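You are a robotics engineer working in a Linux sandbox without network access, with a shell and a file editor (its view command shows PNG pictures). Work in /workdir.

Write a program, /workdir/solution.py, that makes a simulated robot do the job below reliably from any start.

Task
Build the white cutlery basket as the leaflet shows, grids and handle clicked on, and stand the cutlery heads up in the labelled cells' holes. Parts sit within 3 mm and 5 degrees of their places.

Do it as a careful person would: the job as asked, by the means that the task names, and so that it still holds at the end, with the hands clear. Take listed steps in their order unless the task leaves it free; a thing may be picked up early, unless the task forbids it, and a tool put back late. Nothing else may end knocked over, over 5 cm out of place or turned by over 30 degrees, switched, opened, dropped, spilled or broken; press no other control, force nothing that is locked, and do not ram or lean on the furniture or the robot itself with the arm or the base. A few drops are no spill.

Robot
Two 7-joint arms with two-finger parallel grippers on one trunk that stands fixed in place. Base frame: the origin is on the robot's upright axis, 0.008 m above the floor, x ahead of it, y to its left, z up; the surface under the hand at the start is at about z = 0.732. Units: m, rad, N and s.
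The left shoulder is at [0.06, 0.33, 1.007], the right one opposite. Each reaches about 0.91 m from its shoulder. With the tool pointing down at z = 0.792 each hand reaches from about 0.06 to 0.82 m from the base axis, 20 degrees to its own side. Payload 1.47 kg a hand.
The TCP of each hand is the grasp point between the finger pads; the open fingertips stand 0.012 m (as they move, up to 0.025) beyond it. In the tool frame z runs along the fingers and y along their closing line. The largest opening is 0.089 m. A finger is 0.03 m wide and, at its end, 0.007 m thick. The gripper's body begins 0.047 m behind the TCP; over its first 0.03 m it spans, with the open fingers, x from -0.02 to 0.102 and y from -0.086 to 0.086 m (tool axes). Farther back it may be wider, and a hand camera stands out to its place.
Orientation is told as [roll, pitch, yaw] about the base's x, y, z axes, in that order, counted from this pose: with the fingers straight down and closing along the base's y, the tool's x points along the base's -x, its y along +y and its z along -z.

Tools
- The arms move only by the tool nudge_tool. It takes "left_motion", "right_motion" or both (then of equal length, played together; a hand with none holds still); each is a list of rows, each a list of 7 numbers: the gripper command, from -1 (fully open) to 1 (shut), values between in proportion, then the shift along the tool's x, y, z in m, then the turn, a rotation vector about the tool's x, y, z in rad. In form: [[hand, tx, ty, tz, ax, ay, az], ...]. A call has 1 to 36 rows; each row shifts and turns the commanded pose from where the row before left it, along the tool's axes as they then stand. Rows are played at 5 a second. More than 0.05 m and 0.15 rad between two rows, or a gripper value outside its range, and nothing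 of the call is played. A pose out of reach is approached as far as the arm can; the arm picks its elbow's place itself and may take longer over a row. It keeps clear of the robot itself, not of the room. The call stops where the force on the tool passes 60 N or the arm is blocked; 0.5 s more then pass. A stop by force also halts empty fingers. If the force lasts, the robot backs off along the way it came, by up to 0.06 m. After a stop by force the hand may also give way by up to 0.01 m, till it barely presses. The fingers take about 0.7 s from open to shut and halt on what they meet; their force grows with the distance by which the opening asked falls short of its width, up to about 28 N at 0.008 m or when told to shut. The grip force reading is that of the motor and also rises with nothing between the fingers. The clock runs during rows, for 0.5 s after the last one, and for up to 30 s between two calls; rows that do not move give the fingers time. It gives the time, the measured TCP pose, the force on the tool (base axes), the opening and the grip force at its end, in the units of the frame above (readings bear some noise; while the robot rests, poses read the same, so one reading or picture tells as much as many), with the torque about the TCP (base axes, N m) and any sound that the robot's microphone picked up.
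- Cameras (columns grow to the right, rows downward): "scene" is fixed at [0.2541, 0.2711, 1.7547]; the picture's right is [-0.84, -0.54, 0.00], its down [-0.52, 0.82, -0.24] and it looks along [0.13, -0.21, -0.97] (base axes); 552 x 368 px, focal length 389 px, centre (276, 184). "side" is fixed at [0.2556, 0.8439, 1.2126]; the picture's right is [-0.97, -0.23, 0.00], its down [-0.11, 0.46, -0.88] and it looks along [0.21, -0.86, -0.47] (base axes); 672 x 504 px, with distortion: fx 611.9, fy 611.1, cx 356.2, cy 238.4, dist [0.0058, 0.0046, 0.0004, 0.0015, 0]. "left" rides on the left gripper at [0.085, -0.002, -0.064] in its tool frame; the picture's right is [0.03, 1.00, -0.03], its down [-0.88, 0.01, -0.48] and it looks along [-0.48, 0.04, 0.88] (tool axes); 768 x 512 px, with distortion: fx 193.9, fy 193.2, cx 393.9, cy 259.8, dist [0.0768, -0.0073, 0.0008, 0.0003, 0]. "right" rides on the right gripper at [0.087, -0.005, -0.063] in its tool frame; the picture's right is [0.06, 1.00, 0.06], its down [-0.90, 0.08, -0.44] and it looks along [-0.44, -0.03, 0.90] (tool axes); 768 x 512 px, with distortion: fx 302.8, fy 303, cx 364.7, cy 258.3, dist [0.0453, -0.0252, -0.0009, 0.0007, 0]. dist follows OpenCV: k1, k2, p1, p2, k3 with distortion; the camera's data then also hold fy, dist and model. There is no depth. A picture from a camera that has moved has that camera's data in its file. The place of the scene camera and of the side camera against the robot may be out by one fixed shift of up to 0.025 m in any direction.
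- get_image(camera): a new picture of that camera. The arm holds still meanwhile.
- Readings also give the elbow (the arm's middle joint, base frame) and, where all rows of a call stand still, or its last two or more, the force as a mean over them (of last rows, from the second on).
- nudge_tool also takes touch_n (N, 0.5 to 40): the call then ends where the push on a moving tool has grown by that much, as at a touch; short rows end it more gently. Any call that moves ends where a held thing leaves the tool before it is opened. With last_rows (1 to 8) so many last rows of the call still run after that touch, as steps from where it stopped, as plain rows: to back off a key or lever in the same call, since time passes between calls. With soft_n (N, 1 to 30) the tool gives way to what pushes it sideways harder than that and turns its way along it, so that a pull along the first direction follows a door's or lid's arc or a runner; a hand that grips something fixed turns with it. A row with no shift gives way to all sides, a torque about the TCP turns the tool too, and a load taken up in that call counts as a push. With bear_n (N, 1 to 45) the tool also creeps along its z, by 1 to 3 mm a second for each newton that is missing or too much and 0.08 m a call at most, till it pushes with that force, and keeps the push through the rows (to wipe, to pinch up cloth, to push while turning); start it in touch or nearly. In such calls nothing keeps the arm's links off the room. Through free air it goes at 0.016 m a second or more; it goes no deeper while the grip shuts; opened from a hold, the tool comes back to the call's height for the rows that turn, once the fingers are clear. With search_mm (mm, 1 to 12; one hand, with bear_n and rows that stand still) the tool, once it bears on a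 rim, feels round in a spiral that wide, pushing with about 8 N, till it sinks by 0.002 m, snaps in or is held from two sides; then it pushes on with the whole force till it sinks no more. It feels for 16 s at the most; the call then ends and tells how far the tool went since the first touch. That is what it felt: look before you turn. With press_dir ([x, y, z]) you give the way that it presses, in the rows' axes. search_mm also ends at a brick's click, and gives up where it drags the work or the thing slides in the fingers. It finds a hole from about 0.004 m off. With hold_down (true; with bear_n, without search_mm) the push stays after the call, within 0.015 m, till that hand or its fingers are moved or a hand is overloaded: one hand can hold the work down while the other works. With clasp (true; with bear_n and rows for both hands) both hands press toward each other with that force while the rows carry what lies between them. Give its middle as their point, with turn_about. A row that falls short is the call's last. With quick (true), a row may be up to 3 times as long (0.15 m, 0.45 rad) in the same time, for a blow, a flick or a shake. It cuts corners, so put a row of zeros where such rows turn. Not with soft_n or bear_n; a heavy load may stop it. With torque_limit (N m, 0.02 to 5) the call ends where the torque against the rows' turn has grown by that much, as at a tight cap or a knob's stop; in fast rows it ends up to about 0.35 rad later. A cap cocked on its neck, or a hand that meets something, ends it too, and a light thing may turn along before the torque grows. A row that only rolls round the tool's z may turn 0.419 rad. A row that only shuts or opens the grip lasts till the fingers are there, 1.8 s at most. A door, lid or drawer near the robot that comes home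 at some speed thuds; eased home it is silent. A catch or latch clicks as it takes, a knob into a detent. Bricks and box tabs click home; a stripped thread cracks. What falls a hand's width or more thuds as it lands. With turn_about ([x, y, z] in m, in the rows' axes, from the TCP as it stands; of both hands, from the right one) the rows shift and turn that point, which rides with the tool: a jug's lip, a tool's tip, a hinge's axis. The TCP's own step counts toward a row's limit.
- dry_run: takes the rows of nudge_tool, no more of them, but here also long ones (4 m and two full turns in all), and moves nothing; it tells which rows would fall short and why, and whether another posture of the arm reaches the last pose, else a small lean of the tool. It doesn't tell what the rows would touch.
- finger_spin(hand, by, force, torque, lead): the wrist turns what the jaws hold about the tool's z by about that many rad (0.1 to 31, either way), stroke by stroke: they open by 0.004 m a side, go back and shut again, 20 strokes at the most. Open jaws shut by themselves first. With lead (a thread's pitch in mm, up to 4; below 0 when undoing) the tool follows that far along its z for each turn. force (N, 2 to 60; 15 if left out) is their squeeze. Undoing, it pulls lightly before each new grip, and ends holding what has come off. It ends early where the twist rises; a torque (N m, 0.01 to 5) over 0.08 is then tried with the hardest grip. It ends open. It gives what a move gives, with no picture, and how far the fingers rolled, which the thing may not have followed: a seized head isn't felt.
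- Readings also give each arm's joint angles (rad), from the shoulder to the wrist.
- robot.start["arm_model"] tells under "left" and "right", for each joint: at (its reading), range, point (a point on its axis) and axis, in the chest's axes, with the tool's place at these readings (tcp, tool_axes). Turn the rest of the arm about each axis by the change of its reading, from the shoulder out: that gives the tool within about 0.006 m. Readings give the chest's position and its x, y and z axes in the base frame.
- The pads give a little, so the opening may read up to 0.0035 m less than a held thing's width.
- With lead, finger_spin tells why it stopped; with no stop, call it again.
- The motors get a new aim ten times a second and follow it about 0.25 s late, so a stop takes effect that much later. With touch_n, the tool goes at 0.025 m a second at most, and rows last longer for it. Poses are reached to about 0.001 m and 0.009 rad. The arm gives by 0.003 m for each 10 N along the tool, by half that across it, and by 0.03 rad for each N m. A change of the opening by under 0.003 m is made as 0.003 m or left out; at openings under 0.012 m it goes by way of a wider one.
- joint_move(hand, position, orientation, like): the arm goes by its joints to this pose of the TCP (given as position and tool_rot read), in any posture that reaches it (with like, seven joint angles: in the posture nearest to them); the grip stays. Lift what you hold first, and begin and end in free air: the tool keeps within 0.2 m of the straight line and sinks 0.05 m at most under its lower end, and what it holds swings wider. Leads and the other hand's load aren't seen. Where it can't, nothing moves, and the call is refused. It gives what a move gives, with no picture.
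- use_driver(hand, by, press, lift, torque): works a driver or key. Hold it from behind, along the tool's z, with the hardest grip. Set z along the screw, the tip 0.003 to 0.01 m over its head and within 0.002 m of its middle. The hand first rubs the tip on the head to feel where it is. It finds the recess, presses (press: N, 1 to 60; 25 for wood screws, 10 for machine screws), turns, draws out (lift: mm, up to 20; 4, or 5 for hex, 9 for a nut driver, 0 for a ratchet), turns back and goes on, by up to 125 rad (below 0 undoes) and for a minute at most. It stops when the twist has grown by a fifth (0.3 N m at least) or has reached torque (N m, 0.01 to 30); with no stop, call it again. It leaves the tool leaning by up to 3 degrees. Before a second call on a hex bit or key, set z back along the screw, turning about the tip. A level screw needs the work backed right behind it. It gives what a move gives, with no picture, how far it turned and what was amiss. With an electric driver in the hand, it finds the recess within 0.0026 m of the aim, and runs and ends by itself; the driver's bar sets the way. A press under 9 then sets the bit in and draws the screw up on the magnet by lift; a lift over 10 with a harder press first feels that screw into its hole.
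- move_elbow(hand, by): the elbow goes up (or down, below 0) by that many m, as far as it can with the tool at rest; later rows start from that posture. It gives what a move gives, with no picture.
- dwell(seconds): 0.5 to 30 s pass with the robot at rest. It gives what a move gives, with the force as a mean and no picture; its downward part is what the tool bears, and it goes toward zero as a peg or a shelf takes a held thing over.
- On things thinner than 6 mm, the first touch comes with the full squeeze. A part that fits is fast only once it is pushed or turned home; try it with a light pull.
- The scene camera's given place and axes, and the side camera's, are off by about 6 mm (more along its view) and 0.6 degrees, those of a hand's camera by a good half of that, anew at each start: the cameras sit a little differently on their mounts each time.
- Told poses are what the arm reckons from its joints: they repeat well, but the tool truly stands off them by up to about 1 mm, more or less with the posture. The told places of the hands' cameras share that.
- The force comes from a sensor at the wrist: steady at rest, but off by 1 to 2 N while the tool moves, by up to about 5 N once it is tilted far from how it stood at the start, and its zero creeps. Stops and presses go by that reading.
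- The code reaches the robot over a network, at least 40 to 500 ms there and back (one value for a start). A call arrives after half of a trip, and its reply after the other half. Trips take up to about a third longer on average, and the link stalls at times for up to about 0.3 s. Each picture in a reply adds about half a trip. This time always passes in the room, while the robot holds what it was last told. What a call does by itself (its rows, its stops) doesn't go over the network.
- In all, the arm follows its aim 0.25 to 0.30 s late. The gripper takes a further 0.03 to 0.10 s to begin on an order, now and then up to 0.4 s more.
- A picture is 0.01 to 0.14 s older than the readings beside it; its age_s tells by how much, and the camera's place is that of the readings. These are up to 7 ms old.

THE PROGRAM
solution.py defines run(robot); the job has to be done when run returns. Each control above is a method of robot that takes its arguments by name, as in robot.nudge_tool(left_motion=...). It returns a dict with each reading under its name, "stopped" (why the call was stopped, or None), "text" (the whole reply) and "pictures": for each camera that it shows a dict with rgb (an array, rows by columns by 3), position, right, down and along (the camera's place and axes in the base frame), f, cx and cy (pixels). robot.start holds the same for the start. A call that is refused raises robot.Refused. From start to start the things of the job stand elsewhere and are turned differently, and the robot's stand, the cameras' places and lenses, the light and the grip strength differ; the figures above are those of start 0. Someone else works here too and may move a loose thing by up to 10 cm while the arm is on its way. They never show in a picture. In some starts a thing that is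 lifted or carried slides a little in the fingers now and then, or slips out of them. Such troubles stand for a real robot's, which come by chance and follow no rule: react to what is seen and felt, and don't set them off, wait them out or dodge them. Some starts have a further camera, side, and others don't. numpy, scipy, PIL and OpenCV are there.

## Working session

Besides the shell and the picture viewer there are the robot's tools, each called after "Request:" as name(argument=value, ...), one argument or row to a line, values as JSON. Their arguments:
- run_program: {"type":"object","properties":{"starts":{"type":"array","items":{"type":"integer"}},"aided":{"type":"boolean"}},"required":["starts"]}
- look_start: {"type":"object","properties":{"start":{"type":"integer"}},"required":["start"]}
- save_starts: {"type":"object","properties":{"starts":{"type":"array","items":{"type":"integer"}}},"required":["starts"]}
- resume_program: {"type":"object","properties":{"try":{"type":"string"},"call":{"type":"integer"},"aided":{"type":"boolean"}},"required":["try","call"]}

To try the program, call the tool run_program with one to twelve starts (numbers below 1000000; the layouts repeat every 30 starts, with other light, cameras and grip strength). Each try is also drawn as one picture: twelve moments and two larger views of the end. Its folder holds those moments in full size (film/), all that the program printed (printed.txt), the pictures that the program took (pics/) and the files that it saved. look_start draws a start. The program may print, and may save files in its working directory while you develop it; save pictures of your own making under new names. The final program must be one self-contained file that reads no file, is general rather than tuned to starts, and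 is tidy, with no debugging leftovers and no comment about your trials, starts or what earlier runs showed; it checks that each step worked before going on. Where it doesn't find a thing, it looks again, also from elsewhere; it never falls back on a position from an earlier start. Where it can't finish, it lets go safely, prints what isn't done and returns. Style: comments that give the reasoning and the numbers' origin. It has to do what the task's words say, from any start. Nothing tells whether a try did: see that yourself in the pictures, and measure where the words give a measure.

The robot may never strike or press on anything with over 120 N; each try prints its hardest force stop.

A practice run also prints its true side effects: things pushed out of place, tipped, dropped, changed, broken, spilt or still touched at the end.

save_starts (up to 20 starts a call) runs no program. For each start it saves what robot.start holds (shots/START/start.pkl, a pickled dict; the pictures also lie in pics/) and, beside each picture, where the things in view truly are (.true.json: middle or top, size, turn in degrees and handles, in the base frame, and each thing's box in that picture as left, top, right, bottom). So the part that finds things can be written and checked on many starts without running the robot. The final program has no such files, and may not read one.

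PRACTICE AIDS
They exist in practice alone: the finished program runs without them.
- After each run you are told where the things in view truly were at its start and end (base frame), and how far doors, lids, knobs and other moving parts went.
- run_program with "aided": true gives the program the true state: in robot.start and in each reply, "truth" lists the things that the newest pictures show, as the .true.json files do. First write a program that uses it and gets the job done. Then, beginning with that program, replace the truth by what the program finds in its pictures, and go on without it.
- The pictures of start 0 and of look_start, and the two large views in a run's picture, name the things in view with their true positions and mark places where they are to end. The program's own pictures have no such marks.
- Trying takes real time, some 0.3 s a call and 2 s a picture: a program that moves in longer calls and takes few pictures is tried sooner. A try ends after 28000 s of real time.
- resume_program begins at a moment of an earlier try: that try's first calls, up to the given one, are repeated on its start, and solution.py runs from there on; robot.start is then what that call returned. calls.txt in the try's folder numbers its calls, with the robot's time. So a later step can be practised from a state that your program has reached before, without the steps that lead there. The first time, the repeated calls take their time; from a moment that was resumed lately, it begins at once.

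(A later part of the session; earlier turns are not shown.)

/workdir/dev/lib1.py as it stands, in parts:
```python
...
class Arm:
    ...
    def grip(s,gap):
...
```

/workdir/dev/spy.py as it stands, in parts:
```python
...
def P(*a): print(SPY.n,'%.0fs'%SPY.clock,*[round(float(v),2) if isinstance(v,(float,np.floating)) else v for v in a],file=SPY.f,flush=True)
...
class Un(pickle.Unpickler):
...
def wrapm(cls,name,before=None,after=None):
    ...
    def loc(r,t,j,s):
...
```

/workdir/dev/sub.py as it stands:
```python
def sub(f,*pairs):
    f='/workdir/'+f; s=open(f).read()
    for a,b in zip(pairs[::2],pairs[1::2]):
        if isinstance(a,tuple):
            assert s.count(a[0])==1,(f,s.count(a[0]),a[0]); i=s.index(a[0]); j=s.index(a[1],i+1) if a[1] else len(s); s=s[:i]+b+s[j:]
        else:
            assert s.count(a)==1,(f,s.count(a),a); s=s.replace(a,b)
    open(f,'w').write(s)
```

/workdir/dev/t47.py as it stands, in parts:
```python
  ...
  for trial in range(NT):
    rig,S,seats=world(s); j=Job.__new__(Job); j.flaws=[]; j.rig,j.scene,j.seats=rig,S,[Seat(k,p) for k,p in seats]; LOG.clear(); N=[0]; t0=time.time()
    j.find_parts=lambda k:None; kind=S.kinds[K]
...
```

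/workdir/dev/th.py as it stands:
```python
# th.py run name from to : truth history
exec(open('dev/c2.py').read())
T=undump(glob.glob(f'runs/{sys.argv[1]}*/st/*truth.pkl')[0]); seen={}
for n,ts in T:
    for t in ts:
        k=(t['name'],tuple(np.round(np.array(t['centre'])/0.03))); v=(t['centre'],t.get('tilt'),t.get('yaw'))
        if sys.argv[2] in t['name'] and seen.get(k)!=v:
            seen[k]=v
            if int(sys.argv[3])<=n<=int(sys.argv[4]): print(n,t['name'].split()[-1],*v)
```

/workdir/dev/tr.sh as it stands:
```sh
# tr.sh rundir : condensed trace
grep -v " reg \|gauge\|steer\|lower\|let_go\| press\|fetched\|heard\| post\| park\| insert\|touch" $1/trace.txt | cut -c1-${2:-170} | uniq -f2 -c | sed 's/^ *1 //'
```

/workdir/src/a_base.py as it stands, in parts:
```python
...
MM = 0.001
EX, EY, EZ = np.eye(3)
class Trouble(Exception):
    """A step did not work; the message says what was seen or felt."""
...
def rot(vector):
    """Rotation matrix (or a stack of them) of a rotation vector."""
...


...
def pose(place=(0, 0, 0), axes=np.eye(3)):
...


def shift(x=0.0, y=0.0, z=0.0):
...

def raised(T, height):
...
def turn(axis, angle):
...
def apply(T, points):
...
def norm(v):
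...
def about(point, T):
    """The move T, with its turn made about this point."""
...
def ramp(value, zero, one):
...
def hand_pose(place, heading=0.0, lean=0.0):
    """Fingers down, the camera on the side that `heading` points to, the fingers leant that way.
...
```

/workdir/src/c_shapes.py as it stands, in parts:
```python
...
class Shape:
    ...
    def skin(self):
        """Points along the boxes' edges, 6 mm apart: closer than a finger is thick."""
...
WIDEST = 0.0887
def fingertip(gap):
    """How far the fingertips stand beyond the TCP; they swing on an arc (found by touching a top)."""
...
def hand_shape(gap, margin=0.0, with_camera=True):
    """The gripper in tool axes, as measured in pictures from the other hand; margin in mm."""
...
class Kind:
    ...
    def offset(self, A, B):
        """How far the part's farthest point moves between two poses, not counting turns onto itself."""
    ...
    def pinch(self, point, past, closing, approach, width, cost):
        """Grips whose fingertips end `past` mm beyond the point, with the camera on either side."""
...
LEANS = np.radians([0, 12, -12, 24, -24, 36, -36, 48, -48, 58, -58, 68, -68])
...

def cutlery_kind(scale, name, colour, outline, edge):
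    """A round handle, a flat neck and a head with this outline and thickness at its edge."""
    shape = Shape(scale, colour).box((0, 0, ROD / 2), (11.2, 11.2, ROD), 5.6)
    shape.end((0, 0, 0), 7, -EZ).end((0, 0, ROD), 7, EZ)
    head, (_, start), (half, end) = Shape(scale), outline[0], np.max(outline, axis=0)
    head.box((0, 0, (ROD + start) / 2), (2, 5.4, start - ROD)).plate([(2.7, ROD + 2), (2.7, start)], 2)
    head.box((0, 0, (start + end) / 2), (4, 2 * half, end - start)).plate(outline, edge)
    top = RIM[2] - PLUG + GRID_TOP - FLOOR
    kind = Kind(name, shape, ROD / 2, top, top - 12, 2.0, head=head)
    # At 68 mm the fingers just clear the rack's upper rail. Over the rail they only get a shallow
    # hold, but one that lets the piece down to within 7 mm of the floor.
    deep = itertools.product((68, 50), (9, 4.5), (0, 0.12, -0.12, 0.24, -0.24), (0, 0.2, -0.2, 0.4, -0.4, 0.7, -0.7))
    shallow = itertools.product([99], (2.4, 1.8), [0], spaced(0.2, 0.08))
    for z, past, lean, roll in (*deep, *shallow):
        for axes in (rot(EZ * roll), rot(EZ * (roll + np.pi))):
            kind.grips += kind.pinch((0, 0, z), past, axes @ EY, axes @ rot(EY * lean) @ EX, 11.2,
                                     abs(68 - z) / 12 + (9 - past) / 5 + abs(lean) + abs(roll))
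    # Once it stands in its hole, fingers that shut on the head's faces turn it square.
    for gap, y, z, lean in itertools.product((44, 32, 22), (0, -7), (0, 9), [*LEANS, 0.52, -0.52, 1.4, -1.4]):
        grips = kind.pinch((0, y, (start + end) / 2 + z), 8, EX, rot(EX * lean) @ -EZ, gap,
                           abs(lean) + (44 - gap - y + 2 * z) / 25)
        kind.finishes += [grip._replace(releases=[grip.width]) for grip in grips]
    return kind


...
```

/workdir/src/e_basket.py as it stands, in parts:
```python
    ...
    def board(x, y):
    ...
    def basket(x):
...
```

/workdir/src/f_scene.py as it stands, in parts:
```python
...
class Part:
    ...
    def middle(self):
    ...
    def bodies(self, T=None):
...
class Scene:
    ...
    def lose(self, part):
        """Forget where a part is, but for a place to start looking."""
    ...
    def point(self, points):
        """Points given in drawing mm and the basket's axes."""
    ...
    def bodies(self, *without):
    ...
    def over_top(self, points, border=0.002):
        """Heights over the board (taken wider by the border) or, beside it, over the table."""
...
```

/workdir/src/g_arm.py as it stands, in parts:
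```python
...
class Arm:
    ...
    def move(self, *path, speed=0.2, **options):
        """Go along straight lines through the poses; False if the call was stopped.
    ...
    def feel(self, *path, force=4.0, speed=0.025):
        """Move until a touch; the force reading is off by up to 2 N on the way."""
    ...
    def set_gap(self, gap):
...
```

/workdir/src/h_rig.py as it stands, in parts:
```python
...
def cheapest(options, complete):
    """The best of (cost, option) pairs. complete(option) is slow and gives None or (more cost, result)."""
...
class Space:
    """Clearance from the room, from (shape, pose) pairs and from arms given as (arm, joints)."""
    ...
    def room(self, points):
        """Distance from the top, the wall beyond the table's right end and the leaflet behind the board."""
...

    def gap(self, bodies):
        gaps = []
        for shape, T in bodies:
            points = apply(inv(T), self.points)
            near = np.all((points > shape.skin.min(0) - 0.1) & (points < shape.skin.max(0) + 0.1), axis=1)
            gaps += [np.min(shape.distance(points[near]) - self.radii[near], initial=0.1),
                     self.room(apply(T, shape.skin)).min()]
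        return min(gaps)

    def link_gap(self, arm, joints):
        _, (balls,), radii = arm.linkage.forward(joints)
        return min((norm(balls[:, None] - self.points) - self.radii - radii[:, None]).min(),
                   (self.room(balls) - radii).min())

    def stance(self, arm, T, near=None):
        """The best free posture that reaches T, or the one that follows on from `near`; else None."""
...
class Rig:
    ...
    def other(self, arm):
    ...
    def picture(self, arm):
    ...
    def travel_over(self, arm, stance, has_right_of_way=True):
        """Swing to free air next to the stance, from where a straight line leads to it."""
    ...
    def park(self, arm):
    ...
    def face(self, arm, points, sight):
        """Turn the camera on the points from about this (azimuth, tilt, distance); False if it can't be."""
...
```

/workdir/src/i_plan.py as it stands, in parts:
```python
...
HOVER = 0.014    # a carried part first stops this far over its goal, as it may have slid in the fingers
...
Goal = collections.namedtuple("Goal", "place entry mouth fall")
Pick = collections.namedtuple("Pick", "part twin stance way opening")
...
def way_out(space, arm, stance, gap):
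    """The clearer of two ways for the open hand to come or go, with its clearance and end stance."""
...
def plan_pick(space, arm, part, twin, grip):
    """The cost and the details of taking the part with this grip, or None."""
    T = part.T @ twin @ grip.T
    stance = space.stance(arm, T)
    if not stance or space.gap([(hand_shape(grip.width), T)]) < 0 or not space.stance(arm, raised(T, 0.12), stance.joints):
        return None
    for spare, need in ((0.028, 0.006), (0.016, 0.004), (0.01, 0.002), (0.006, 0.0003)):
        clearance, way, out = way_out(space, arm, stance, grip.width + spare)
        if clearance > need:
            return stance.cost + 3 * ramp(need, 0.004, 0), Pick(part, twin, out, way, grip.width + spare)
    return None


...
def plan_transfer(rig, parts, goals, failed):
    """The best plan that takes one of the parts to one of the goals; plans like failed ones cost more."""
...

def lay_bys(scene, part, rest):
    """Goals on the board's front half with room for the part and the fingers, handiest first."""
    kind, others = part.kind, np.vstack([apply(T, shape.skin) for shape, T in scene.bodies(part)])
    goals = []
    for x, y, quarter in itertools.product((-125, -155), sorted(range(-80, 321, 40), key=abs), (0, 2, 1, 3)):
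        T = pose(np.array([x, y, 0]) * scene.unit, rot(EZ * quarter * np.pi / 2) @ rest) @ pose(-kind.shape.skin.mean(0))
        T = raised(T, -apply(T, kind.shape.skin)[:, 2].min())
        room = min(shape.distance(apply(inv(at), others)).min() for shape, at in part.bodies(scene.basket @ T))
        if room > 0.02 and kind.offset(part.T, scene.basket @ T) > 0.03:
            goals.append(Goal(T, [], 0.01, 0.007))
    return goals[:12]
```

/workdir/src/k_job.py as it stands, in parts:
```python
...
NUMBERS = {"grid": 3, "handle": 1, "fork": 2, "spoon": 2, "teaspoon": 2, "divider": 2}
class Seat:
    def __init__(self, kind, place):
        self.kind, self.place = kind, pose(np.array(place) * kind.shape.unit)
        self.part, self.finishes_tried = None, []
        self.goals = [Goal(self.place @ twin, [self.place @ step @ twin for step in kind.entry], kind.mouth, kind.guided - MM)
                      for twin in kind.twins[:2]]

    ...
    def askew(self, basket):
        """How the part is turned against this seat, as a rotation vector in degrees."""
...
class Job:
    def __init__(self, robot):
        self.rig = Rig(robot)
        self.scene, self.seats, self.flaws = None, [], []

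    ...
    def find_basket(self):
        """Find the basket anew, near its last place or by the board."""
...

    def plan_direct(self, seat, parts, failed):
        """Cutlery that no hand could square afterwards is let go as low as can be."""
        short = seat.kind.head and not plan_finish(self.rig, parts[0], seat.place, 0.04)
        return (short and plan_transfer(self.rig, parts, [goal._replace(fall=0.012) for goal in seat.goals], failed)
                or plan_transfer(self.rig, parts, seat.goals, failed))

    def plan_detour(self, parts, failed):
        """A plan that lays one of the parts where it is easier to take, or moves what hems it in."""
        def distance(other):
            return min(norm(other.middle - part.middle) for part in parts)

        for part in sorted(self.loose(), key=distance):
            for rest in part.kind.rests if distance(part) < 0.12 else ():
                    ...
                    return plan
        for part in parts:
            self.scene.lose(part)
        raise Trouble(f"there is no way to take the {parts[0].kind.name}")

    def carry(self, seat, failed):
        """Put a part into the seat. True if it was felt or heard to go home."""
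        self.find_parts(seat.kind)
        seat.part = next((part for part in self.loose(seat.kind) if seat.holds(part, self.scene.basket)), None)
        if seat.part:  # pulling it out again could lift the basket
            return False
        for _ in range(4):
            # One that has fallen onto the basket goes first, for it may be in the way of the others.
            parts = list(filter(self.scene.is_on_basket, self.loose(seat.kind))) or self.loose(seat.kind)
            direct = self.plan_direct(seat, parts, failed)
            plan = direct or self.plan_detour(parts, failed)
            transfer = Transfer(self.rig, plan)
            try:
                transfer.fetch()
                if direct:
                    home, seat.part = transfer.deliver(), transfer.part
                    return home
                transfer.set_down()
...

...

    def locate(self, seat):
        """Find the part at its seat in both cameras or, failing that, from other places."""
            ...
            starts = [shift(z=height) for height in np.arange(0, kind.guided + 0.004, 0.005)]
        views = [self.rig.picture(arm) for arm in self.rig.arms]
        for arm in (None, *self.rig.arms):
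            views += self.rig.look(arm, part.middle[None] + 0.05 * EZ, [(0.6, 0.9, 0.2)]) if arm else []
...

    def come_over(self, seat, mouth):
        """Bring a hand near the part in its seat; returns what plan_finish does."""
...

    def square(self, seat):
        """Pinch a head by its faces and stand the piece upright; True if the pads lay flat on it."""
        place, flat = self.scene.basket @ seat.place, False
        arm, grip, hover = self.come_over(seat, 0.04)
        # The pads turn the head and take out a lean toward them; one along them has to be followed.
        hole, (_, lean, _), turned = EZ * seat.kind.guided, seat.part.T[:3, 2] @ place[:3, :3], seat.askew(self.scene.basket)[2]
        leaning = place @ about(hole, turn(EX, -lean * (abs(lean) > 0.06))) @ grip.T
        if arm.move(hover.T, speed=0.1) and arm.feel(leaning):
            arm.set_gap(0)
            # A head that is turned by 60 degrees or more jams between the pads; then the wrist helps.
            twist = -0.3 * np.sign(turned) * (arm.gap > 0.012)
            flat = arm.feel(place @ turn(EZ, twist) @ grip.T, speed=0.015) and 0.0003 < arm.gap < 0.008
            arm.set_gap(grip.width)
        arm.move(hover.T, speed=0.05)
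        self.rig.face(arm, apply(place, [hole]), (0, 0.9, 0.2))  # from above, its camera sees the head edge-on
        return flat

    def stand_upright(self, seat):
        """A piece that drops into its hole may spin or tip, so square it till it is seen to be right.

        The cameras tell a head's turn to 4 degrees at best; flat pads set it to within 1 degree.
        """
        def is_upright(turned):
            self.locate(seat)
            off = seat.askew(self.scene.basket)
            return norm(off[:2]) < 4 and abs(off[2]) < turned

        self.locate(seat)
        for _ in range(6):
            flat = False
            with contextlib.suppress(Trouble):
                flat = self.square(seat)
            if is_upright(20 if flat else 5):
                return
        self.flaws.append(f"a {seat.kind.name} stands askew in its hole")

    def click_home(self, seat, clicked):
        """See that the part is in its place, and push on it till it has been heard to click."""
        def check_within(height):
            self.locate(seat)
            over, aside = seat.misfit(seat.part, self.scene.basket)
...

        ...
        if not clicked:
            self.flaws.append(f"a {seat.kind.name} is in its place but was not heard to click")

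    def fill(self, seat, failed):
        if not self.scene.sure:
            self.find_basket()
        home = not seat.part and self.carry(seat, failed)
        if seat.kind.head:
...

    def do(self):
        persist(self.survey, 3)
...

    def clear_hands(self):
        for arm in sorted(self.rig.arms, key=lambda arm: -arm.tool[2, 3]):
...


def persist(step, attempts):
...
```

```bash
cd /workdir && PYTHONPATH=dev python3 - <<'E'
from sub import sub
sub('src/i_plan.py',
("""def lay_bys(scene""",None),
'''def plan_drag(rig, part):
    """The best (arm, stance over it, shift) for shut fingers to draw a lying part into the open, or None."""
    def steps(way):
        return [pose(way * share) for share in np.linspace(0, 1, 20)]

    def price(way):
        rooms = [space.apart_from(part.bodies(step @ part.T)) for step in steps(way)]
        level = np.ptp([scene.over_top(apply(step, top), border=-0.01) for step in steps(way)]) < MM
        free = level and min(rooms) > min(rooms[0] - MM, 0.003) and rooms[-1] > rooms[0] + 0.01
        return 5 * ramp(rooms[-1], 0.06, 0) + 5 * norm(way) + 5 * way[0] if free else np.inf

    def complete(option):
        arm, T, way = option
        over = space.stance(arm, raised(T, HOVER))
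        free = over and all(space.gap([(hand_shape(0), step @ T)]) > 0.002 for step in steps(way)[::3])
        end = free and space.stance(arm, pose(way) @ T, over.joints)
        return end and (max(over.cost, end.cost), (arm, over, way))

    scene, space = rig.scene, Space(rig.scene, rig.scene.bodies(part))
    top = np.append(part.middle[:2], apply(part.T, part.kind.shape.skin)[:, 2].max())
    if scene.over_top(top) > 0.025:
        return None
    ways = [rot(EZ * angle) @ scene.basket[:3, 0] * length for angle in np.arange(8) * np.pi / 4 for length in (0.03, 0.06, 0.12, 0.2)]
    presses = [(abs(lean), hand_pose(top, heading, lean) @ shift(0.015 * np.sign(lean), 0, -fingertip(0)))
               for heading in (0, 1.5, -1.5) for lean in LEANS[:9]]
    return cheapest(((cost + lean, (arm, T, way)) for cost, way in zip(map(price, ways), ways)
                     for lean, T in presses for arm in rig.arms), complete)


def lay_bys(scene, part, rest):
    """Goals on the board's front half with room for the part and the fingers, handiest first."""
    kind, space, goals = part.kind, Space(scene, scene.bodies(part)), []
    for x, y, quarter in itertools.product((-125, -155), sorted(range(-80, 321, 40), key=abs), (0, 2, 1, 3)):
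        T = pose(np.array([x, y, 0]) * scene.unit, rot(EZ * quarter * np.pi / 2) @ rest) @ pose(-kind.shape.skin.mean(0))
        T = raised(T, -apply(T, kind.shape.skin)[:, 2].min())
        if space.apart_from(part.bodies(scene.basket @ T)) > 0.02 and kind.offset(part.T, scene.basket @ T) > 0.03:
            goals.append(Goal(T, [], 0.01, 0.007))
    return goals[:12]
''',
"""        clearance, way, out = way_out(space, arm, stance, grip.width + spare)
        if clearance > need:
            return stance.cost + 3 * ramp(need, 0.004, 0), Pick(part, twin, out, way, grip.width + spare)""",
"""        opening = min(grip.width + spare, WIDEST)
        clearance, way, out = way_out(space, arm, stance, opening)
        if clearance > need:
            return stance.cost + 3 * ramp(need, 0.004, 0), Pick(part, twin, out, way, opening)""")
sub('src/h_rig.py',
("""    def gap(self, bodies):""","""    def link_gap"""),
'''    def apart_from(self, bodies):
        """The bodies' distance from the things, up to 0.1 m."""
        gaps = []
        for shape, T in bodies:
            points = apply(inv(T), self.points)
            near = np.all((points > shape.skin.min(0) - 0.1) & (points < shape.skin.max(0) + 0.1), axis=1)
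            gaps.append(np.min(shape.distance(points[near]) - self.radii[near], initial=0.1))
        return min(gaps)

    def gap(self, bodies):
        return min(self.apart_from(bodies), *(self.room(apply(T, shape.skin)).min() for shape, T in bodies))

''')
sub('src/k_job.py',
"""        for part in parts:
            self.scene.lose(part)
        raise Trouble(f"there is no way to take the {parts[0].kind.name}")
""","""        for part in parts:
            self.drag_clear(part)
        for part in parts:
            self.scene.lose(part)
        raise Trouble(f"there is no way to take the {parts[0].kind.name} as it lay")

    def drag_clear(self, part):
        \"\"\"The open hand has no room right beside the basket, but shut fingers can draw a part away from there.\"\"\"
        if not (plan := plan_drag(self.rig, part)):
            return
        arm, over, way = plan
        self.rig.park(self.rig.other(arm))
        arm.set_gap(0)
        self.rig.travel_over(arm, over)
        if arm.feel(over.T) and not arm.feel(raised(over.T, -HOVER - 0.003), force=3, speed=0.012):
            # 4 N are enough for the pads to hold, and far from the 10 N that slide the board.
            arm.move(pose(way) @ arm.aim, speed=0.03, bear_n=4, press_dir=(-over.T[2, :3]).tolist())
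            part.T = pose(way) @ part.T
        arm.move(raised(arm.aim, 0.03), speed=0.05)
""")
E
cat dev/rs.sh; cat dev/e11.py; sed -n '60,100p' dev/spy.py | cut -c1-260; grep -n "def hand_pose" -A8 src/*.py; grep -n "^def hand_shape" -B2 -A22 src/c_shapes.py; ls runs/038_start301/st | grep job
```

```text
# rs.sh run call count : build a solution that resumes a job
(cat src/*.py dev/spy.py dev/e13.py; echo "JOB='$(ls /workdir/runs/$1*/st/$2_job.pkl)'; COUNT=${3:-12}") > solution.py; tail -1 solution.py

import pickle
def run(robot):
    rig=Rig(robot); rng=np.random.default_rng(1); L=[]
    rig.park(rig.left)
    for i in range(250):
        arm=rig.left; side=1 if arm is rig.left else -1; home=(arm.aim,arm.joints); sp=rig.space(arm)
        while True:
            p=np.array([rng.uniform(0.1,0.4),side*rng.uniform(-0.15,0.45),rng.uniform(0.93,1.1)])
            axes=rot(rng.uniform(0,1.2)*rot(EZ*rng.uniform(-1.5,1.5))@-EY)@hand_pose(p,rng.uniform(-.7,.7),SIGHT_LEAN)[:3,:3]
            st=sp.stance(arm,pose(p,axes))
            if st and sp.gap(arm.bodies(st.T))>0.03 and abs(st.joints-arm.joints).max()<2.2 and rig._swing_is_free(arm,arm.joints,st.joints,sp): break
        try:
            ok=arm._joint_move(st.T,st.joints); L.append((arm.name,st.joints,arm.joints,int(ok)))
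            if not arm.swing(*home): break
        except robot.Refused as e: L.append((arm.name,st.joints,None,str(e)))
    pickle.dump((L,robot.start['arm_model'],robot.start['chest position']),open('L.pkl','wb'))
    print(len(L),collections.Counter(l[3] for l in L))
        D=s.arm.held@s.grip.T; P('gauge',st(s),'slid',(D[:3,3]*1000).round(1),np.degrees(rotvec(D)).round(1),pq(max(C,key=lambda c:share(c[2][1]))[2][1]),len(C),'cpu',t)
    wrapm(Transfer,'gauge',lambda s:(C.clear(),globals().__setitem__('TR',s)),g1)
    def r0(S,views,*a,**k): S._b=S.basket; S._t=[v.told for v in views]; dump('reg',(S,views,globals().get('TR')))
    wrapm(Scene,'register',r0,lambda r,t,S,views,*a,**k:P(' reg',pq(r.reshape(len(views),-1,2).sum(1)),((S.basket-S._b)[:3,3]*1000).round(2),*[((v.told-T)[:3,3]*1000).round(1) for v,T in zip(views[:2],S._t)]))
    for n in ('steer','lower','insert','let_go'): wrapm(Transfer,n,after=lambda r,t,s,*a,n=n:P(' '+n,st(s),'' if r is None else r))
    def f1(r,t,s): P('fetched gap %.1f/%.1f'%(s.arm.gap*1000,s.grip.width*1000),*['%s %s %s;'%(sh.colour[0],pq(c[-1]),((B-A)[:3,3]*1000).round(1) if len(c)>1 or i==0 else '') for i,(sh,A,(B,c)) in enumerate(C)])
    wrapm(Transfer,'fetch',lambda s:C.clear(),f1)
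    def pw(r,t,s):
        if t>0.01: e=apply(inv(s.goal),(s.watcher.tool@s.watcher.mount)[:3,3]); P(' post',bool(s.post),(e*1000).round(),'cpu',t)
    wrapm(Transfer,'post_watcher',after=pw)
    wrapm(Rig,'park',lambda r,a:P(' park',a.name))
    def pr(a,point,lowest,free):
        a.L=[]; m=a.move
        def mv(*p,**k): r=m(*p,**k); a.L.append('%.1f%s%s'%((apply(a.tool,point)[2]-lowest)*1000,(a.force-free).round(),'*'*a.heard_snap)); return r
        a.move=mv
    wrapm(Arm,'press',pr,lambda r,t,a,*p:(P(' press',*a.L),vars(a).pop('move')))
    wrapm(Trouble,'__init__',lambda e,m:P('TROUBLE',m,*['%s %s;'%(sh.colour,pq(c)) for sh,A,(B,c) in C[-2:]]))
    wrapm(Scene,'search',lambda S,v,w:dump('search',(S,v,w)),lambda r,t,S,v,w:P('search',len(v),{k.name:n for k,n in w.items()},'->',len(S.parts),'cpu',t))
    wrapm(Job,'fill',lambda j,*s:dump('job',j))
    wrapm(Job,'square',after=lambda r,t,j,s:P('square',r,GAPS[-1:]))
    wrapm(Arm,'set_gap',after=lambda r,t,a,g:g==0 and GAPS.append(round(a.gap*1000,1)))
    wrapm(Job,'push_home',after=lambda r,t,j,s:P('push_home',s.kind.name,r))
    def loc(r,t,j,s):
        D=inv(j.scene.basket@s.place)@s.part.T; ts=[t for n,x in SPY.truths[-2:] for t in x if t['name'].split()[-1]==s.kind.name]; q=min(ts,key=lambda t:norm(np.array(t['centre'])-s.part.middle)) if ts else None
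        P('locate',s.kind.name,((apply(D,EZ*s.kind.guided)-EZ*s.kind.guided)*1000).round(1),np.degrees(rotvec(D)).round(1),pq(max(C,key=lambda c:share(c[2][1]))[2][1]),q and ('true',q.get('tilt'),round((q['yaw']+180-np.degrees(rotvec(j.scene.basket)[2]))%180-9
    wrapm(Job,'locate',lambda j,s:(C.clear(),globals().__setitem__('TR',s)),loc)
    wrapm(None,'plan_finish',after=lambda r,t,*a:P(' finish',*((r[0].name,r[1].cost,r[1].width*1000) if r else ['none']),'cpu',t))
src/a_base.py:101:def hand_pose(place, heading=0.0, lean=0.0):
src/a_base.py-102-    """Fingers down, the camera on the side that `heading` points to, the fingers leant that way.
src/a_base.py-103-
src/a_base.py-104-    With heading 0 the camera is on the far side, which puts the last joint mid-range.
src/a_base.py-105-    """
src/a_base.py-106-    return pose(place, rot(EZ * heading) @ rot(EX * np.pi) @ rot(EY * lean))
src/a_base.py-107-
src/a_base.py-108-
138-
139-@functools.lru_cache(maxsize=64)
140:def hand_shape(gap, margin=0.0, with_camera=True):
141-    """The gripper in tool axes, as measured in pictures from the other hand; margin in mm."""
142-    shape, tip, half = Shape(), fingertip(gap) / MM, gap / MM / 2
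143-
144-    def block(*spans):
145-        shape.box(np.mean(spans, axis=1), np.ptp(spans, axis=1) + 2 * margin)
146-
147-    for side in (-1, 1):
148-        block((-15, 15), side * np.array([half, half + 8.5]), (tip - 15, tip))
149-        block((-15, 15), side * np.array([half, half + 13.5]), (tip - 42, tip - 15))
150-        block((-15, 15), side * np.array([half - 2, half + 24]), (tip - 60, tip - 42))
151-        block((-15, 15), side * np.array([half / 2, 55 + 0.74 * half]), (-85, tip - 54))
152-    block((-30, 30), (-51, 51), (-80, -37))
153-    block((-58, 38), (-50, 50), (-150, -78))
154-    block((-45, 45), (-55, 55), (-290, -150))
155-    if with_camera:
156-        block((72, 112), (-15, 15), (-100, -60))
157-        block((38, 80), (-8, 8), (-125, -90))
158-    return shape
159-
160-
161-def open_fingertips():
162-    shape = Shape(colour="black")
061_job.pkl
085_job.pkl
110_job.pkl
142_job.pkl
180_job.pkl
197_job.pkl
215_job.pkl
233_job.pkl
249_job.pkl
265_job.pkl
281_job.pkl
297_job.pkl
```

```bash
cd /workdir && PYTHONPATH=dev python3 - <<'E'
from sub import sub
sub('src/c_shapes.py',
("""    # At 68 mm the fingers just""","""        for axes in (rot(EZ * roll)"""),
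"""    # At 68 mm the fingers just clear the rack's upper rail.
    for z, past, lean, roll in itertools.product((68, 50), (9, 4.5), (0, 0.12, -0.12, 0.24, -0.24),
                                                 (0, 0.2, -0.2, 0.4, -0.4, 0.7, -0.7)):
""",
("""        grips = kind.pinch((0, y, (start""","""def kit"""),
"""        kind.finishes += kind.pinch((0, y, (start + end) / 2 + z), 8, EX, rot(EX * lean) @ -EZ, gap,
                                    abs(lean) + (44 - gap - y + 2 * z) / 25)
    # A level hand reaches farther. It comes down in front of the 16 mm of handle that stand out of the grid.
    for axes in rot(np.outer((0, 0.2, -0.2), EZ)):
        kind.finishes += kind.pinch((0, 0, top + 18), 9 - HANDLE_REACH / MM, axes @ EY, axes @ EX, 28, 12 + abs(axes[0, 1]))
    kind.finishes = [grip._replace(releases=[grip.width]) for grip in kind.finishes]
    return kind


""",
"""def cutlery_kind(""","""HANDLE_REACH = 0.03  # how far a level hand goes forward to a handle in its hole


def cutlery_kind(""")
sub('src/k_job.py',
("""    def plan_direct(""","""    def plan_detour("""),"",
"direct = self.plan_direct(seat, parts, failed)","direct = plan_transfer(self.rig, parts, seat.goals, failed)",
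"self.part, self.finishes_tried = None, []","self.part, self.flaw, self.finishes_tried = None, None, []",
"self.scene, self.seats, self.flaws = None, [], []","self.scene, self.seats = None, []",
"""    def locate(self, seat):""","""    def locate(self, seat, views=()):""",
"""        views = [self.rig.picture(arm) for arm in self.rig.arms]
        for arm in (None""","""        views = list(views) or [self.rig.picture(arm) for arm in self.rig.arms]
        for arm in (None""",
("""    def square(self""","""    def click_home("""),
'''    def square(self, seat):
        """Pinch a piece of cutlery and stand it upright; True if the pads lay flat on its head."""
        place, flat = self.scene.basket @ seat.place, False
        arm, grip, hover = self.come_over(seat, 0.04)
        hole, closing, turned = EZ * seat.kind.guided, grip.T[:3, 1], np.radians(seat.askew(self.scene.basket)[2])
        # The pads take out a lean toward them; one along them has to be followed.
        lean = np.cross(EZ, seat.part.T[:3, 2] @ place[:3, :3]) @ closing
        leaning = place @ about(hole, turn(closing, lean * (abs(lean) > 0.06)))
        # They also turn a head by themselves, whereas the round handle has to be turned by the wrist.
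        by_head = abs(closing[0]) > 0.9
        twist, reach = (0, 0) if by_head else (np.clip(turned / 2, -0.25, 0.25), HANDLE_REACH)
        start = leaning @ turn(EZ, twist) @ grip.T
        if arm.move(hover.T, speed=0.1) and arm.feel(start, start @ shift(z=reach)):
            arm.set_gap(0)
            if by_head and arm.gap > 0.012:  # a head that is turned by 60 degrees or more jams between the pads
                twist = 0.3 * np.sign(turned)
            flat = arm.feel(place @ turn(EZ, -twist) @ grip.T @ shift(z=reach), speed=0.015) and 0.0003 < arm.gap < 0.008
            arm.set_gap(grip.width)
        arm.move(arm.aim @ shift(z=-reach), hover.T, speed=0.05)
        self.rig.face(arm, apply(place, [hole]), (0, 0.9, 0.2))  # from above, its camera sees the head edge-on
        return flat

    def is_upright(self, seat, turned, views=()):
        """Whether the piece is seen to lean by under 4 degrees, and to be turned by less than this many."""
        self.locate(seat, views)
        off = seat.askew(self.scene.basket)
        return norm(off[:2]) < 4 and abs(off[2]) < turned

    def stand_upright(self, seat):
        """A piece that drops into its hole may spin or tip, so square it till it is seen to be right.

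        The cameras tell a head's turn to 2 to 4 degrees; flat pads set it to within 1 degree.
        """
        self.locate(seat)
        for _ in range(6):
            flat = False
            with contextlib.suppress(Trouble):
                flat = self.square(seat)
            if self.is_upright(seat, 20 if flat else 3):
                return
        seat.flaw = "stands askew in its hole"

''',
"""            self.flaws.append(f"a {seat.kind.name} is in its place but was not heard to click")""",
"""            seat.flaw = "is in its place but was not heard to click\"""",
"""        if not self.scene.sure:
            self.find_basket()
""","""        seat.flaw = None
        if not self.scene.sure:
            self.find_basket()
""",
("""    def do(self):""","""    def clear_hands"""),
'''    def jolted(self):
        """The seats whose cutlery has been tipped or turned by the work on its neighbours."""
        seats = [seat for seat in self.seats if seat.kind.head and not seat.flaw]
        for arm, side in ((self.rig.left, 1), (self.rig.right, -1)):
            self.rig.face(arm, self.scene.point([[0, 30 * side, 130]]), (-0.5 * side, 0.9, 0.24))
        views = [self.rig.picture(arm) for arm in self.rig.arms]
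        for seat in seats:
            seat.flaw = "was not seen to stand upright"
            with contextlib.suppress(Trouble):
                if self.is_upright(seat, 10, views):
                    seat.flaw = None
        return [seat for seat in seats if seat.flaw]

    def do(self):
        persist(self.survey, 3)
        seats = self.seats
        for _ in range(3):
            for seat in seats:
                persist(functools.partial(self.fill, seat, []), 10)
            if not (seats := self.jolted()):
                return

''',
("""def run(robot):""",None),
'''def run(robot):
    job, flaws = Job(robot), []
    try:
        job.do()
    except (Trouble, robot.Refused) as trouble:
        left = [seat.kind.name for seat in job.seats if not (seat.part and seat.part.seated)] if job.seats else NUMBERS
        flaws.append(f"{trouble}; not fitted: {', '.join(left)}")
    job.clear_hands()
    flaws += [f"a {seat.kind.name} {seat.flaw}" for seat in job.seats if seat.flaw]
    print(f"Not done: {'; '.join(flaws)}." if flaws else "The basket is built and the cutlery stands in it.")
''')
sub('dev/spy.py',"def loc(r,t,j,s):","def loc(r,t,j,s,*a):","wrapm(Job,'locate',lambda j,s:","wrapm(Job,'locate',lambda j,s,*a:",
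"    wrapm(None,'plan_finish'","    wrapm(None,'plan_drag',after=lambda r,t,*a:P('DRAG',*((r[0].name,r[1].T[:3,2],r[2]*1000) if r else ['none']),'cpu',t))\n    wrapm(None,'plan_finish'")
E
cat dev/e13.py; bash dev/rs.sh 038_start301 215 1; ls runs/038_start309/st | grep job | tail -3
```

```text
def run(robot):
    global SPY
    SPY=Spy(robot); hooks(); hooks2(); j=undump(JOB); SPY.n=int(os.path.basename(JOB)[:3])
    for a,b in zip(j.scene.kinds,kit(j.scene.unit/MM)): a.__dict__=b.__dict__
    try:
        for seat in [s for s in j.seats if not (s.part and s.part.seated)][:COUNT]: persist(functools.partial(j.fill,seat,[]),8)
    except Trouble as e: print('STOP',e)
    finally: dump('truth',SPY.truths); P('end')
    j.clear_hands()
JOB='/workdir/runs/038_start301/st/215_job.pkl'; COUNT=1
434_job.pkl
482_job.pkl
524_job.pkl
```

```bash
cd /workdir && sed -i 's/HANDLE_REACH/ROD_REACH/g' src/*.py && sed -i "s/^    try:$/    for s in j.seats: s.__dict__.setdefault('flaw',None)\n    try:/; s/persist(functools.partial(j.fill,seat,\[\]),8)/persist(functools.partial(j.fill,seat,[]),8)\n        if all(s.part for s in j.seats): print('jolted',[s.kind.name for s in j.jolted()],[s.flaw for s in j.seats if s.flaw])/" dev/e13.py && bash dev/rs.sh 038_start301 215 1
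```

```text
JOB='/workdir/runs/038_start301/st/215_job.pkl'; COUNT=1
```

Request:
resume_program(
  try="038_start301",
  call=215,
  aided=true,
)

```text
start 301: the program ran to its end; ended at 610 s after 97 calls; force stops 0; side effects: none; picture: runs/039_start301/film.png
truly, at the start (base frame, m): grey divider middle [0.627, 0.205, 0.792], turned -83.0 degrees; grey divider middle [0.632, 0.163, 0.792], turned -83.0 degrees; blue fork middle [0.662, -0.167, 0.771], turned -83.0 degrees; blue fork middle [0.676, -0.272, 0.771], turned -83.0 degrees; red spoon middle [0.679, -0.308, 0.771], turned -83.0 degrees; red spoon middle [0.665, -0.202, 0.771], turned -83.0 degrees; yellow teaspoon middle [0.655, -0.239, 0.771], turned -83.0 degrees; yellow teaspoon middle [0.669, -0.345, 0.771], turned -83.0 degrees; teal grid middle [0.512, 0.038, 0.763], turned 85.0 degrees; teal grid middle [0.468, 0.248, 0.762], turned -173.0 degrees; teal grid middle [0.606, 0.281, 0.763], turned -169.0 degrees; teal handle middle [0.717, 0.25, 0.802], turned 149.0 degrees; white cutlery basket middle [0.698, 0.002, 0.794], turned -83.0 degrees; cutlery basket board middle [0.654, -0.004, 0.759], turned -83.0 degrees
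truly, at the end (base frame, m): grey divider middle [0.696, -0.039, 0.795], turned -83.0 degrees; grey divider middle [0.686, 0.042, 0.795], turned -83.0 degrees; blue fork middle [0.662, -0.167, 0.771], turned -83.0 degrees; blue fork middle [0.676, -0.272, 0.771], turned -83.0 degrees; red spoon middle [0.679, -0.308, 0.771], turned -83.0 degrees; red spoon middle [0.665, -0.202, 0.771], turned -83.0 degrees; yellow teaspoon middle [0.655, -0.239, 0.771], turned -83.0 degrees; yellow teaspoon middle [0.669, -0.345, 0.771], turned -83.0 degrees; teal grid middle [0.691, 0.001, 0.837], turned -83.0 degrees; teal grid middle [0.702, -0.081, 0.837], turned -83.0 degrees; teal grid middle [0.68, 0.083, 0.837], turned 97.0 degrees; teal handle middle [0.717, 0.25, 0.802], turned 149.0 degrees
Trying again: there is no way to take the grid as it lay.
```

```bash
cd /workdir && bash dev/tr.sh runs/039_start301 190 | grep -v "PLAN none" | cut -c1-190 | head -14; python3 dev/th.py 039_start301 'teal grid' 216 245 | cut -c1-90; bash dev/rs.sh 038_start309 482 2
```

```text
233 446s search 4 {'grid': 1} -> 12 cpu 2.23
233 446s DRAG left [ 0. -0. -1.] [-59.5   -7.72   0.  ] cpu 0.2
244 483s TROUBLE there is no way to take the grid as it lay teal 78:134/95:117/92:150/90:150; teal 79:134/95:117/92:150/90:150;
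      3 245 498s REFUSED joint_move right  [ 0.58 -0.71 -0.31  2.52  0.13  2.11  0.58] [ 0.13 -0.28  1.03]
269 536s search 4 {'grid': 1} -> 12 cpu 2.22
269 536s PLAN grid right cost 0.31 at [-124.3  -26.4    0.7] tilt1 yaw7 open 78.26 to [  0.  -82.3  73.1] tilt0 yaw7 h 0.0 cpu 1.03
305 600s locate grid [0.2 0.1 0. ] [0.7 0.5 0.2] 94:110/89:152 ('true', 0, 0) cpu 0.27
305 600s end
216 grid [0.691, 0.001, 0.837] 0 -83.0
216 grid [0.623, -0.032, 0.763] 0 -83.0
216 grid [0.68, 0.083, 0.837] 0 97.0
243 grid [0.572, -0.04, 0.763] 0 -83.0
244 grid [0.571, -0.039, 0.763] 0 -83.0
JOB='/workdir/runs/038_start309/st/482_job.pkl'; COUNT=2
```

Request:
resume_program(
  try="038_start309",
  call=482,
  aided=true,
)

```text
start 309: the program ran to its end; ended at 1564 s after 178 calls; force stops 0; side effects: none; picture: runs/040_start309/film.png
truly, at the start (base frame, m): grey divider middle [0.648, 0.264, 0.794], turned -63.0 degrees; grey divider middle [0.663, 0.242, 0.794], turned -79.0 degrees; blue fork middle [0.718, -0.106, 0.772], turned -79.0 degrees; blue fork middle [0.74, -0.217, 0.772], turned -79.0 degrees; red spoon middle [0.746, -0.254, 0.772], turned -79.0 degrees; red spoon middle [0.724, -0.143, 0.772], turned -79.0 degrees; yellow teaspoon middle [0.716, -0.183, 0.772], turned -79.0 degrees; yellow teaspoon middle [0.73, -0.296, 0.772], turned -79.0 degrees; teal grid middle [0.509, 0.426, 0.762], turned 167.0 degrees; teal grid middle [0.557, 0.081, 0.763], turned 107.0 degrees; teal grid middle [0.661, 0.437, 0.763], turned 152.0 degrees; teal handle middle [0.74, 0.378, 0.805], turned -120.0 degrees; yellow cloth middle [0.52, 0.813, 0.757], its own corners [[0.635, 0.723, 0.743], [0.57, 0.753, 0.743], [0.445, 0.908, 0.743], [0.531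, 0.953, 0.743]], 31% lying open
truly, at the end (base frame, m): grey divider middle [0.746, 0.031, 0.798], turned -79.0 degrees; grey divider middle [0.729, 0.117, 0.798], turned 101.0 degrees; blue fork middle [0.717, 0.182, 0.853], turned -79.0 degrees; blue fork middle [0.726, 0.138, 0.853], turned -79.0 degrees; red spoon middle [0.742, 0.054, 0.851], turned -79.0 degrees; red spoon middle [0.733, 0.095, 0.851], turned -78.0 degrees; yellow teaspoon middle [0.759, -0.03, 0.836], turned -85.0 degrees; yellow teaspoon middle [0.75, 0.01, 0.836], turned -76.0 degrees; teal grid middle [0.754, -0.012, 0.841], turned -79.0 degrees; teal grid middle [0.737, 0.074, 0.841], turned 101.0 degrees; teal grid middle [0.72, 0.16, 0.841], turned 101.0 degrees; teal handle middle [0.771, 0.081, 0.854], turned 101.0 degrees
jolted [] ['stands askew in its hole']
```

```bash
cd /workdir && grep -E "locate|square|finish|TROUBLE|!!" runs/040_start309/trace.txt | cut -c1-130
```

```text
510 1183s locate teaspoon [ 0.2 -0.  -0.5] [ -0.5  -1.2 -13.3] 70:28/87:53 ('true', 0, -16) cpu 2.07
510 1183s  finish left 12.0 29.02 cpu 1.68
531 1240s square False [12.0]
533 1240s locate teaspoon [-0.5  0.5 -0.1] [ 0.1 -1.7  3. ] 81:49 ('true', 0, 3) cpu 1.78
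559 1304s locate teaspoon [-0.  -0.2 -0.5] [ -0.2  -1.  -16.8] 75:28/84:53 ('true', 0, -19) cpu 2.08
559 1304s  finish left 12.0 29.02 cpu 1.55
578 1359s square False [11.2]
580 1359s locate teaspoon [-0.1 -0.7 -1.5] [-0.2 -0.1  9.8] 86:48 ('true', 1, 10) cpu 1.88
580 1359s  finish left 12.2 29.02 cpu 1.58
591 1392s square False [15.2]
593 1392s locate teaspoon [ 0.3 -0.1 -1.2] [ 0.4 -0.9  7.2] 84:49 ('true', 0, 6) cpu 1.9
593 1392s  finish left 12.2 29.02 cpu 1.57
604 1425s square False [11.6]
606 1425s locate teaspoon [ 0.3  0.7 -1.3] [-0.3 -1.3 -9.1] 85:48 ('true', 1, -9) cpu 1.99
606 1425s  finish left 12.0 29.02 cpu 1.63
617 1458s square False [16.8]
619 1458s locate teaspoon [-0.1 -0.5 -1.6] [ 1.1 -0.4  3.6] 88:49 ('true', 0, 3) cpu 1.77
619 1458s  finish left 12.2 29.02 cpu 1.55
630 1488s square False [11.6]
632 1488s locate teaspoon [ 0.3 -0.8 -0.9] [ 0.  -1.3  6.5] 85:49 ('true', 1, 7) cpu 1.73
632 1488s  finish left 12.2 29.02 cpu 1.51
643 1520s square False [12.0]
645 1520s locate teaspoon [ 0.5  0.8 -1.1] [ 0.3 -1.7 -5. ] 83:47 ('true', 1, -6) cpu 1.8
652 1536s locate fork [ 0.7  0.5 -1. ] [-0.   0.  -4.2] 89:59/89:41 ('true', 0, 0) cpu 1.62
652 1536s locate fork [ 0.5 -0.5 -1.4] [ 0.1  0.2 -5.1] 79:55/78:43 ('true', 0, 0) cpu 1.61
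652 1536s locate spoon [-0.1 -0.  -1.1] [-0.1 -1.   0. ] 83:57/86:47 ('true', 0, 1) cpu 1.95
652 1536s locate spoon [ 0.1  0.8 -0.9] [ 0.  -0.8  0.7] 85:56/87:51 ('true', 0, 0) cpu 1.94
652 1536s locate teaspoon [ 0.3  0.5 -1. ] [-0.2 -1.4  2.9] 69:34/86:37 ('true', 0, 3) cpu 1.9
```

```bash
cd /workdir && python3 dev/th.py 040_start309 'teaspoon' 500 650 | grep -v "0.7[0-3][0-9]*, -0.[12]\|\[0.[56]" | awk '{printf "%s %s%s%s t%s %s | ", $1,$3,$4,$5,$6,$7+79}'; echo; python3 dev/th.py 038_start309 'teaspoon' 500 560 | grep -v "0.7[0-3][0-9]*, -0.[12]\|\[0.[56]" | awk '{printf "%s %s%s%s t%s %s | ", $1,$3,$4,$5,$6,$7+79}'
```

```text
500 [0.751,0.009,0.943] t0 -8 | 503 [0.75,0.009,0.932] t1 -8 | 504 [0.751,0.009,0.911] t1 -8 | 505 [0.751,0.009,0.875] t1 -8 | 507 [0.751,0.01,0.836] t0 -16 | 524 [0.751,0.009,0.839] t0 -7 | 525 [0.75,0.009,0.839] t0 6 | 526 [0.75,0.01,0.836] t0 3 | 547 [0.7,-0.062,1.011] t1 -6 | 548 [0.7,-0.062,1.011] t1 -7 | 549 [0.76,-0.032,0.945] t1 -7 | 552 [0.759,-0.033,0.933] t1 -7 | 553 [0.759,-0.033,0.912] t1 -7 | 554 [0.758,-0.033,0.876] t0 -7 | 556 [0.759,-0.032,0.836] t0 -19 | 557 [0.759,-0.033,0.836] t0 -19 | 572 [0.76,-0.032,0.841] t0 -7 | 573 [0.76,-0.032,0.841] t0 9 | 574 [0.76,-0.033,0.836] t1 10 | 585 [0.759,-0.031,0.838] t1 15 | 586 [0.76,-0.032,0.838] t1 6 | 587 [0.76,-0.032,0.836] t0 6 | 598 [0.76,-0.032,0.84] t1 0 | 599 [0.76,-0.032,0.84] t1 -8 | 600 [0.759,-0.031,0.836] t1 -9 | 611 [0.759,-0.033,0.837] t1 -6 | 612 [0.759,-0.033,0.837] t1 3 | 613 [0.759,-0.033,0.836] t0 3 | 624 [0.759,-0.032,0.841] t1 17 | 625 [0.759,-0.032,0.841] t1 13 | 626 [0.76,-0.033,0.836] t1 7 | 637 [0.76,-0.032,0.84] t0 2 | 638 [0.76,-0.032,0.84] t0 -5 | 639 [0.759,-0.03,0.836] t1 -6 | 
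501 [0.752,0.009,0.944] t0 -10 | 504 [0.75,0.009,0.933] t1 -10 | 505 [0.751,0.009,0.846] t1 -10 | 506 [0.751,0.009,0.845] t1 -10 | 507 [0.751,0.009,0.844] t1 -10 | 509 [0.75,0.01,0.836] t0 -9 | 542 [0.76,-0.033,0.945] t0 -6 | 545 [0.759,-0.033,0.938] t0 -6 | 546 [0.758,-0.033,0.853] t0 -6 | 547 [0.758,-0.033,0.851] t0 -6 | 548 [0.758,-0.033,0.849] t0 -6 | 549 [0.758,-0.033,0.849] t0 -7 | 550 [0.759,-0.032,0.836] t5 3 | 
```

```bash
cd /workdir && PYTHONPATH=dev python3 - <<'E'
from sub import sub
sub('src/c_shapes.py',
("""    for axes in rot(np.outer((0, 0.2""","""    kind.finishes = [grip._replace"""),
"""    kind.finishes += kind.pinch((0, 0, top + 17), 9 - ROD_REACH / MM, EY, EX, 28, 12)
""")
sub('src/k_job.py',
("""        # They also turn a head by""","""            flat = arm.feel("""),
"""        # They also turn a head by themselves, whereas a piece held by its handle is turned by the wrist.
        by_head = abs(closing[0]) > 0.9
        follow, reach = (0, 0) if by_head else (np.clip(turned, -0.35, 0.35), ROD_REACH)
        start = leaning @ turn(EZ, follow) @ grip.T
        if arm.move(hover.T, speed=0.1) and arm.feel(start, start @ shift(z=reach)):
            arm.set_gap(0)
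            # A head that is turned by 60 degrees or more jams between the pads; then the wrist helps.
            twist = 0.3 * np.sign(turned) * (by_head and arm.gap > 0.012)
""",
"""        for _ in range(6):
            flat = False""","""        for _ in range(8):
            flat = False""")
E
bash dev/rs.sh 038_start309 482 2
```

```text
JOB='/workdir/runs/038_start309/st/482_job.pkl'; COUNT=2
```

Request:
resume_program(
  try="038_start309",
  call=482,
  aided=true,
)

```text
start 309: the program ran to its end; ended at 1407 s after 112 calls; force stops 0; side effects: none; picture: runs/041_start309/film.png
truly, at the start (base frame, m): grey divider middle [0.648, 0.264, 0.794], turned -63.0 degrees; grey divider middle [0.663, 0.242, 0.794], turned -79.0 degrees; blue fork middle [0.718, -0.106, 0.772], turned -79.0 degrees; blue fork middle [0.74, -0.217, 0.772], turned -79.0 degrees; red spoon middle [0.746, -0.254, 0.772], turned -79.0 degrees; red spoon middle [0.724, -0.143, 0.772], turned -79.0 degrees; yellow teaspoon middle [0.716, -0.183, 0.772], turned -79.0 degrees; yellow teaspoon middle [0.73, -0.296, 0.772], turned -79.0 degrees; teal grid middle [0.509, 0.426, 0.762], turned 167.0 degrees; teal grid middle [0.557, 0.081, 0.763], turned 107.0 degrees; teal grid middle [0.661, 0.437, 0.763], turned 152.0 degrees; teal handle middle [0.74, 0.378, 0.805], turned -120.0 degrees; yellow cloth middle [0.52, 0.813, 0.757], its own corners [[0.635, 0.723, 0.743], [0.57, 0.753, 0.743], [0.445, 0.908, 0.743], [0.531, 0.953, 0.743]], 31% lying open
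truly, at the end (base frame, m): grey divider middle [0.746, 0.031, 0.798], turned -79.0 degrees; grey divider middle [0.729, 0.117, 0.798], turned 101.0 degrees; blue fork middle [0.717, 0.182, 0.853], turned -79.0 degrees; blue fork middle [0.726, 0.139, 0.853], turned -79.0 degrees; red spoon middle [0.742, 0.054, 0.851], turned -79.0 degrees; red spoon middle [0.733, 0.095, 0.851], turned -78.0 degrees; yellow teaspoon middle [0.758, -0.032, 0.836], turned -81.0 degrees; yellow teaspoon middle [0.751, 0.009, 0.836], turned -80.0 degrees; teal grid middle [0.754, -0.012, 0.841], turned -79.0 degrees; teal grid middle [0.737, 0.074, 0.841], turned 101.0 degrees; teal grid middle [0.72, 0.16, 0.841], turned 101.0 degrees; teal handle middle [0.771, 0.081, 0.854], turned 101.0 degrees
jolted [] []
```

```bash
cd /workdir && grep -E "locate|square|TROUBLE|!!" runs/041_start309/trace.txt | cut -c1-130; sed -i 's/j.flaws=\[\]; //' dev/t47.py; TR=1 K=1 NT=6 python3 dev/t47.py 1 | cut -c1-200
```

```text
509 1182s locate teaspoon [-0.9 -0.5 -1. ] [  0.2   0.1 -11. ] 72:28/84:53 ('true', 0, -12) cpu 2.27
530 1239s square False [17.2]
532 1239s locate teaspoon [-0.  -0.2 -1.3] [ 0.2 -0.4 -1.7] 85:49 ('true', 0, -1) cpu 1.92
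558 1304s locate teaspoon [ 0.1 -0.3 -0.5] [ -0.3  -1.  -15.4] 75:28/84:53 ('true', 0, -18) cpu 2.24
577 1361s square False [17.6]
579 1361s locate teaspoon [-0.2  0.1 -1.7] [-0.1 -1.  -1.8] 85:49 ('true', 0, -2) cpu 2.09
586 1377s locate fork [ 0.6  0.6 -1. ] [-0.  -0.1 -4.4] 89:59/87:41 ('true', 0, 0) cpu 1.77
586 1377s locate fork [ 0.6 -0.6 -1.4] [ 0.1 -0.  -4.5] 82:55/78:43 ('true', 0, 0) cpu 1.72
586 1377s locate spoon [ 0.   0.1 -1. ] [-0.  -1.1  0.3] 81:57/85:47 ('true', 0, 1) cpu 2.11
586 1377s locate spoon [-0.2  0.9 -0.8] [ 0.1 -0.5  0.7] 84:56/82:51 ('true', 0, 0) cpu 2.04
586 1377s locate teaspoon [ 0.2 -0.1 -1.2] [-0.1 -0.7 -0.5] 72:34/77:37 ('true', 0, -1) cpu 2.01
586 1377s locate teaspoon [-0.2  0.5 -1.2] [ 0.  -1.1 -1.9] 81:34/84:42 ('true', 0, -2) cpu 2.03
2
12
12
12 grid right 4.2 [-95.5 -19.4  16.8] tilt180 yaw-103 -> [-128.7    0.    40.5] tilt90 yaw-83 [ 0.58  0.52 -0.01  1.82 -0.23  0.67 -2.18] [ 0.22  0.55  0.55  2.31 -2.48  1.23  2.7 ]
2
12
12
12 grid right 4.2 [-128.7    0.    40.5] tilt90 yaw-83 -> [-128.7  -38.8   40.5] tilt90 yaw-83 [ 0.14  0.59  0.68  2.42 -2.48  1.38  2.7 ] [ 0.02  0.53  0.66  2.39 -2.59  1.25  2.7 ]
2
12
12
12 grid right 4.2 [-128.7  -38.8   40.5] tilt90 yaw-83 -> [-128.7    0.    40.5] tilt90 yaw-83 [-0.04  0.58  0.76  2.5  -2.58  1.39  2.7 ] [ 0.22  0.55  0.55  2.31 -2.48  1.23  2.7 ]
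2
12
12
12 grid right 4.2 [-128.7    0.    40.5] tilt90 yaw-83 -> [-128.7  -38.8   40.5] tilt90 yaw-83 [ 0.14  0.59  0.68  2.42 -2.48  1.38  2.7 ] [ 0.02  0.53  0.66  2.39 -2.59  1.25  2.7 ]
1 0.69 FAIL[-95 -19] r2 yaw-20 lay4 no grid can be taken t
```

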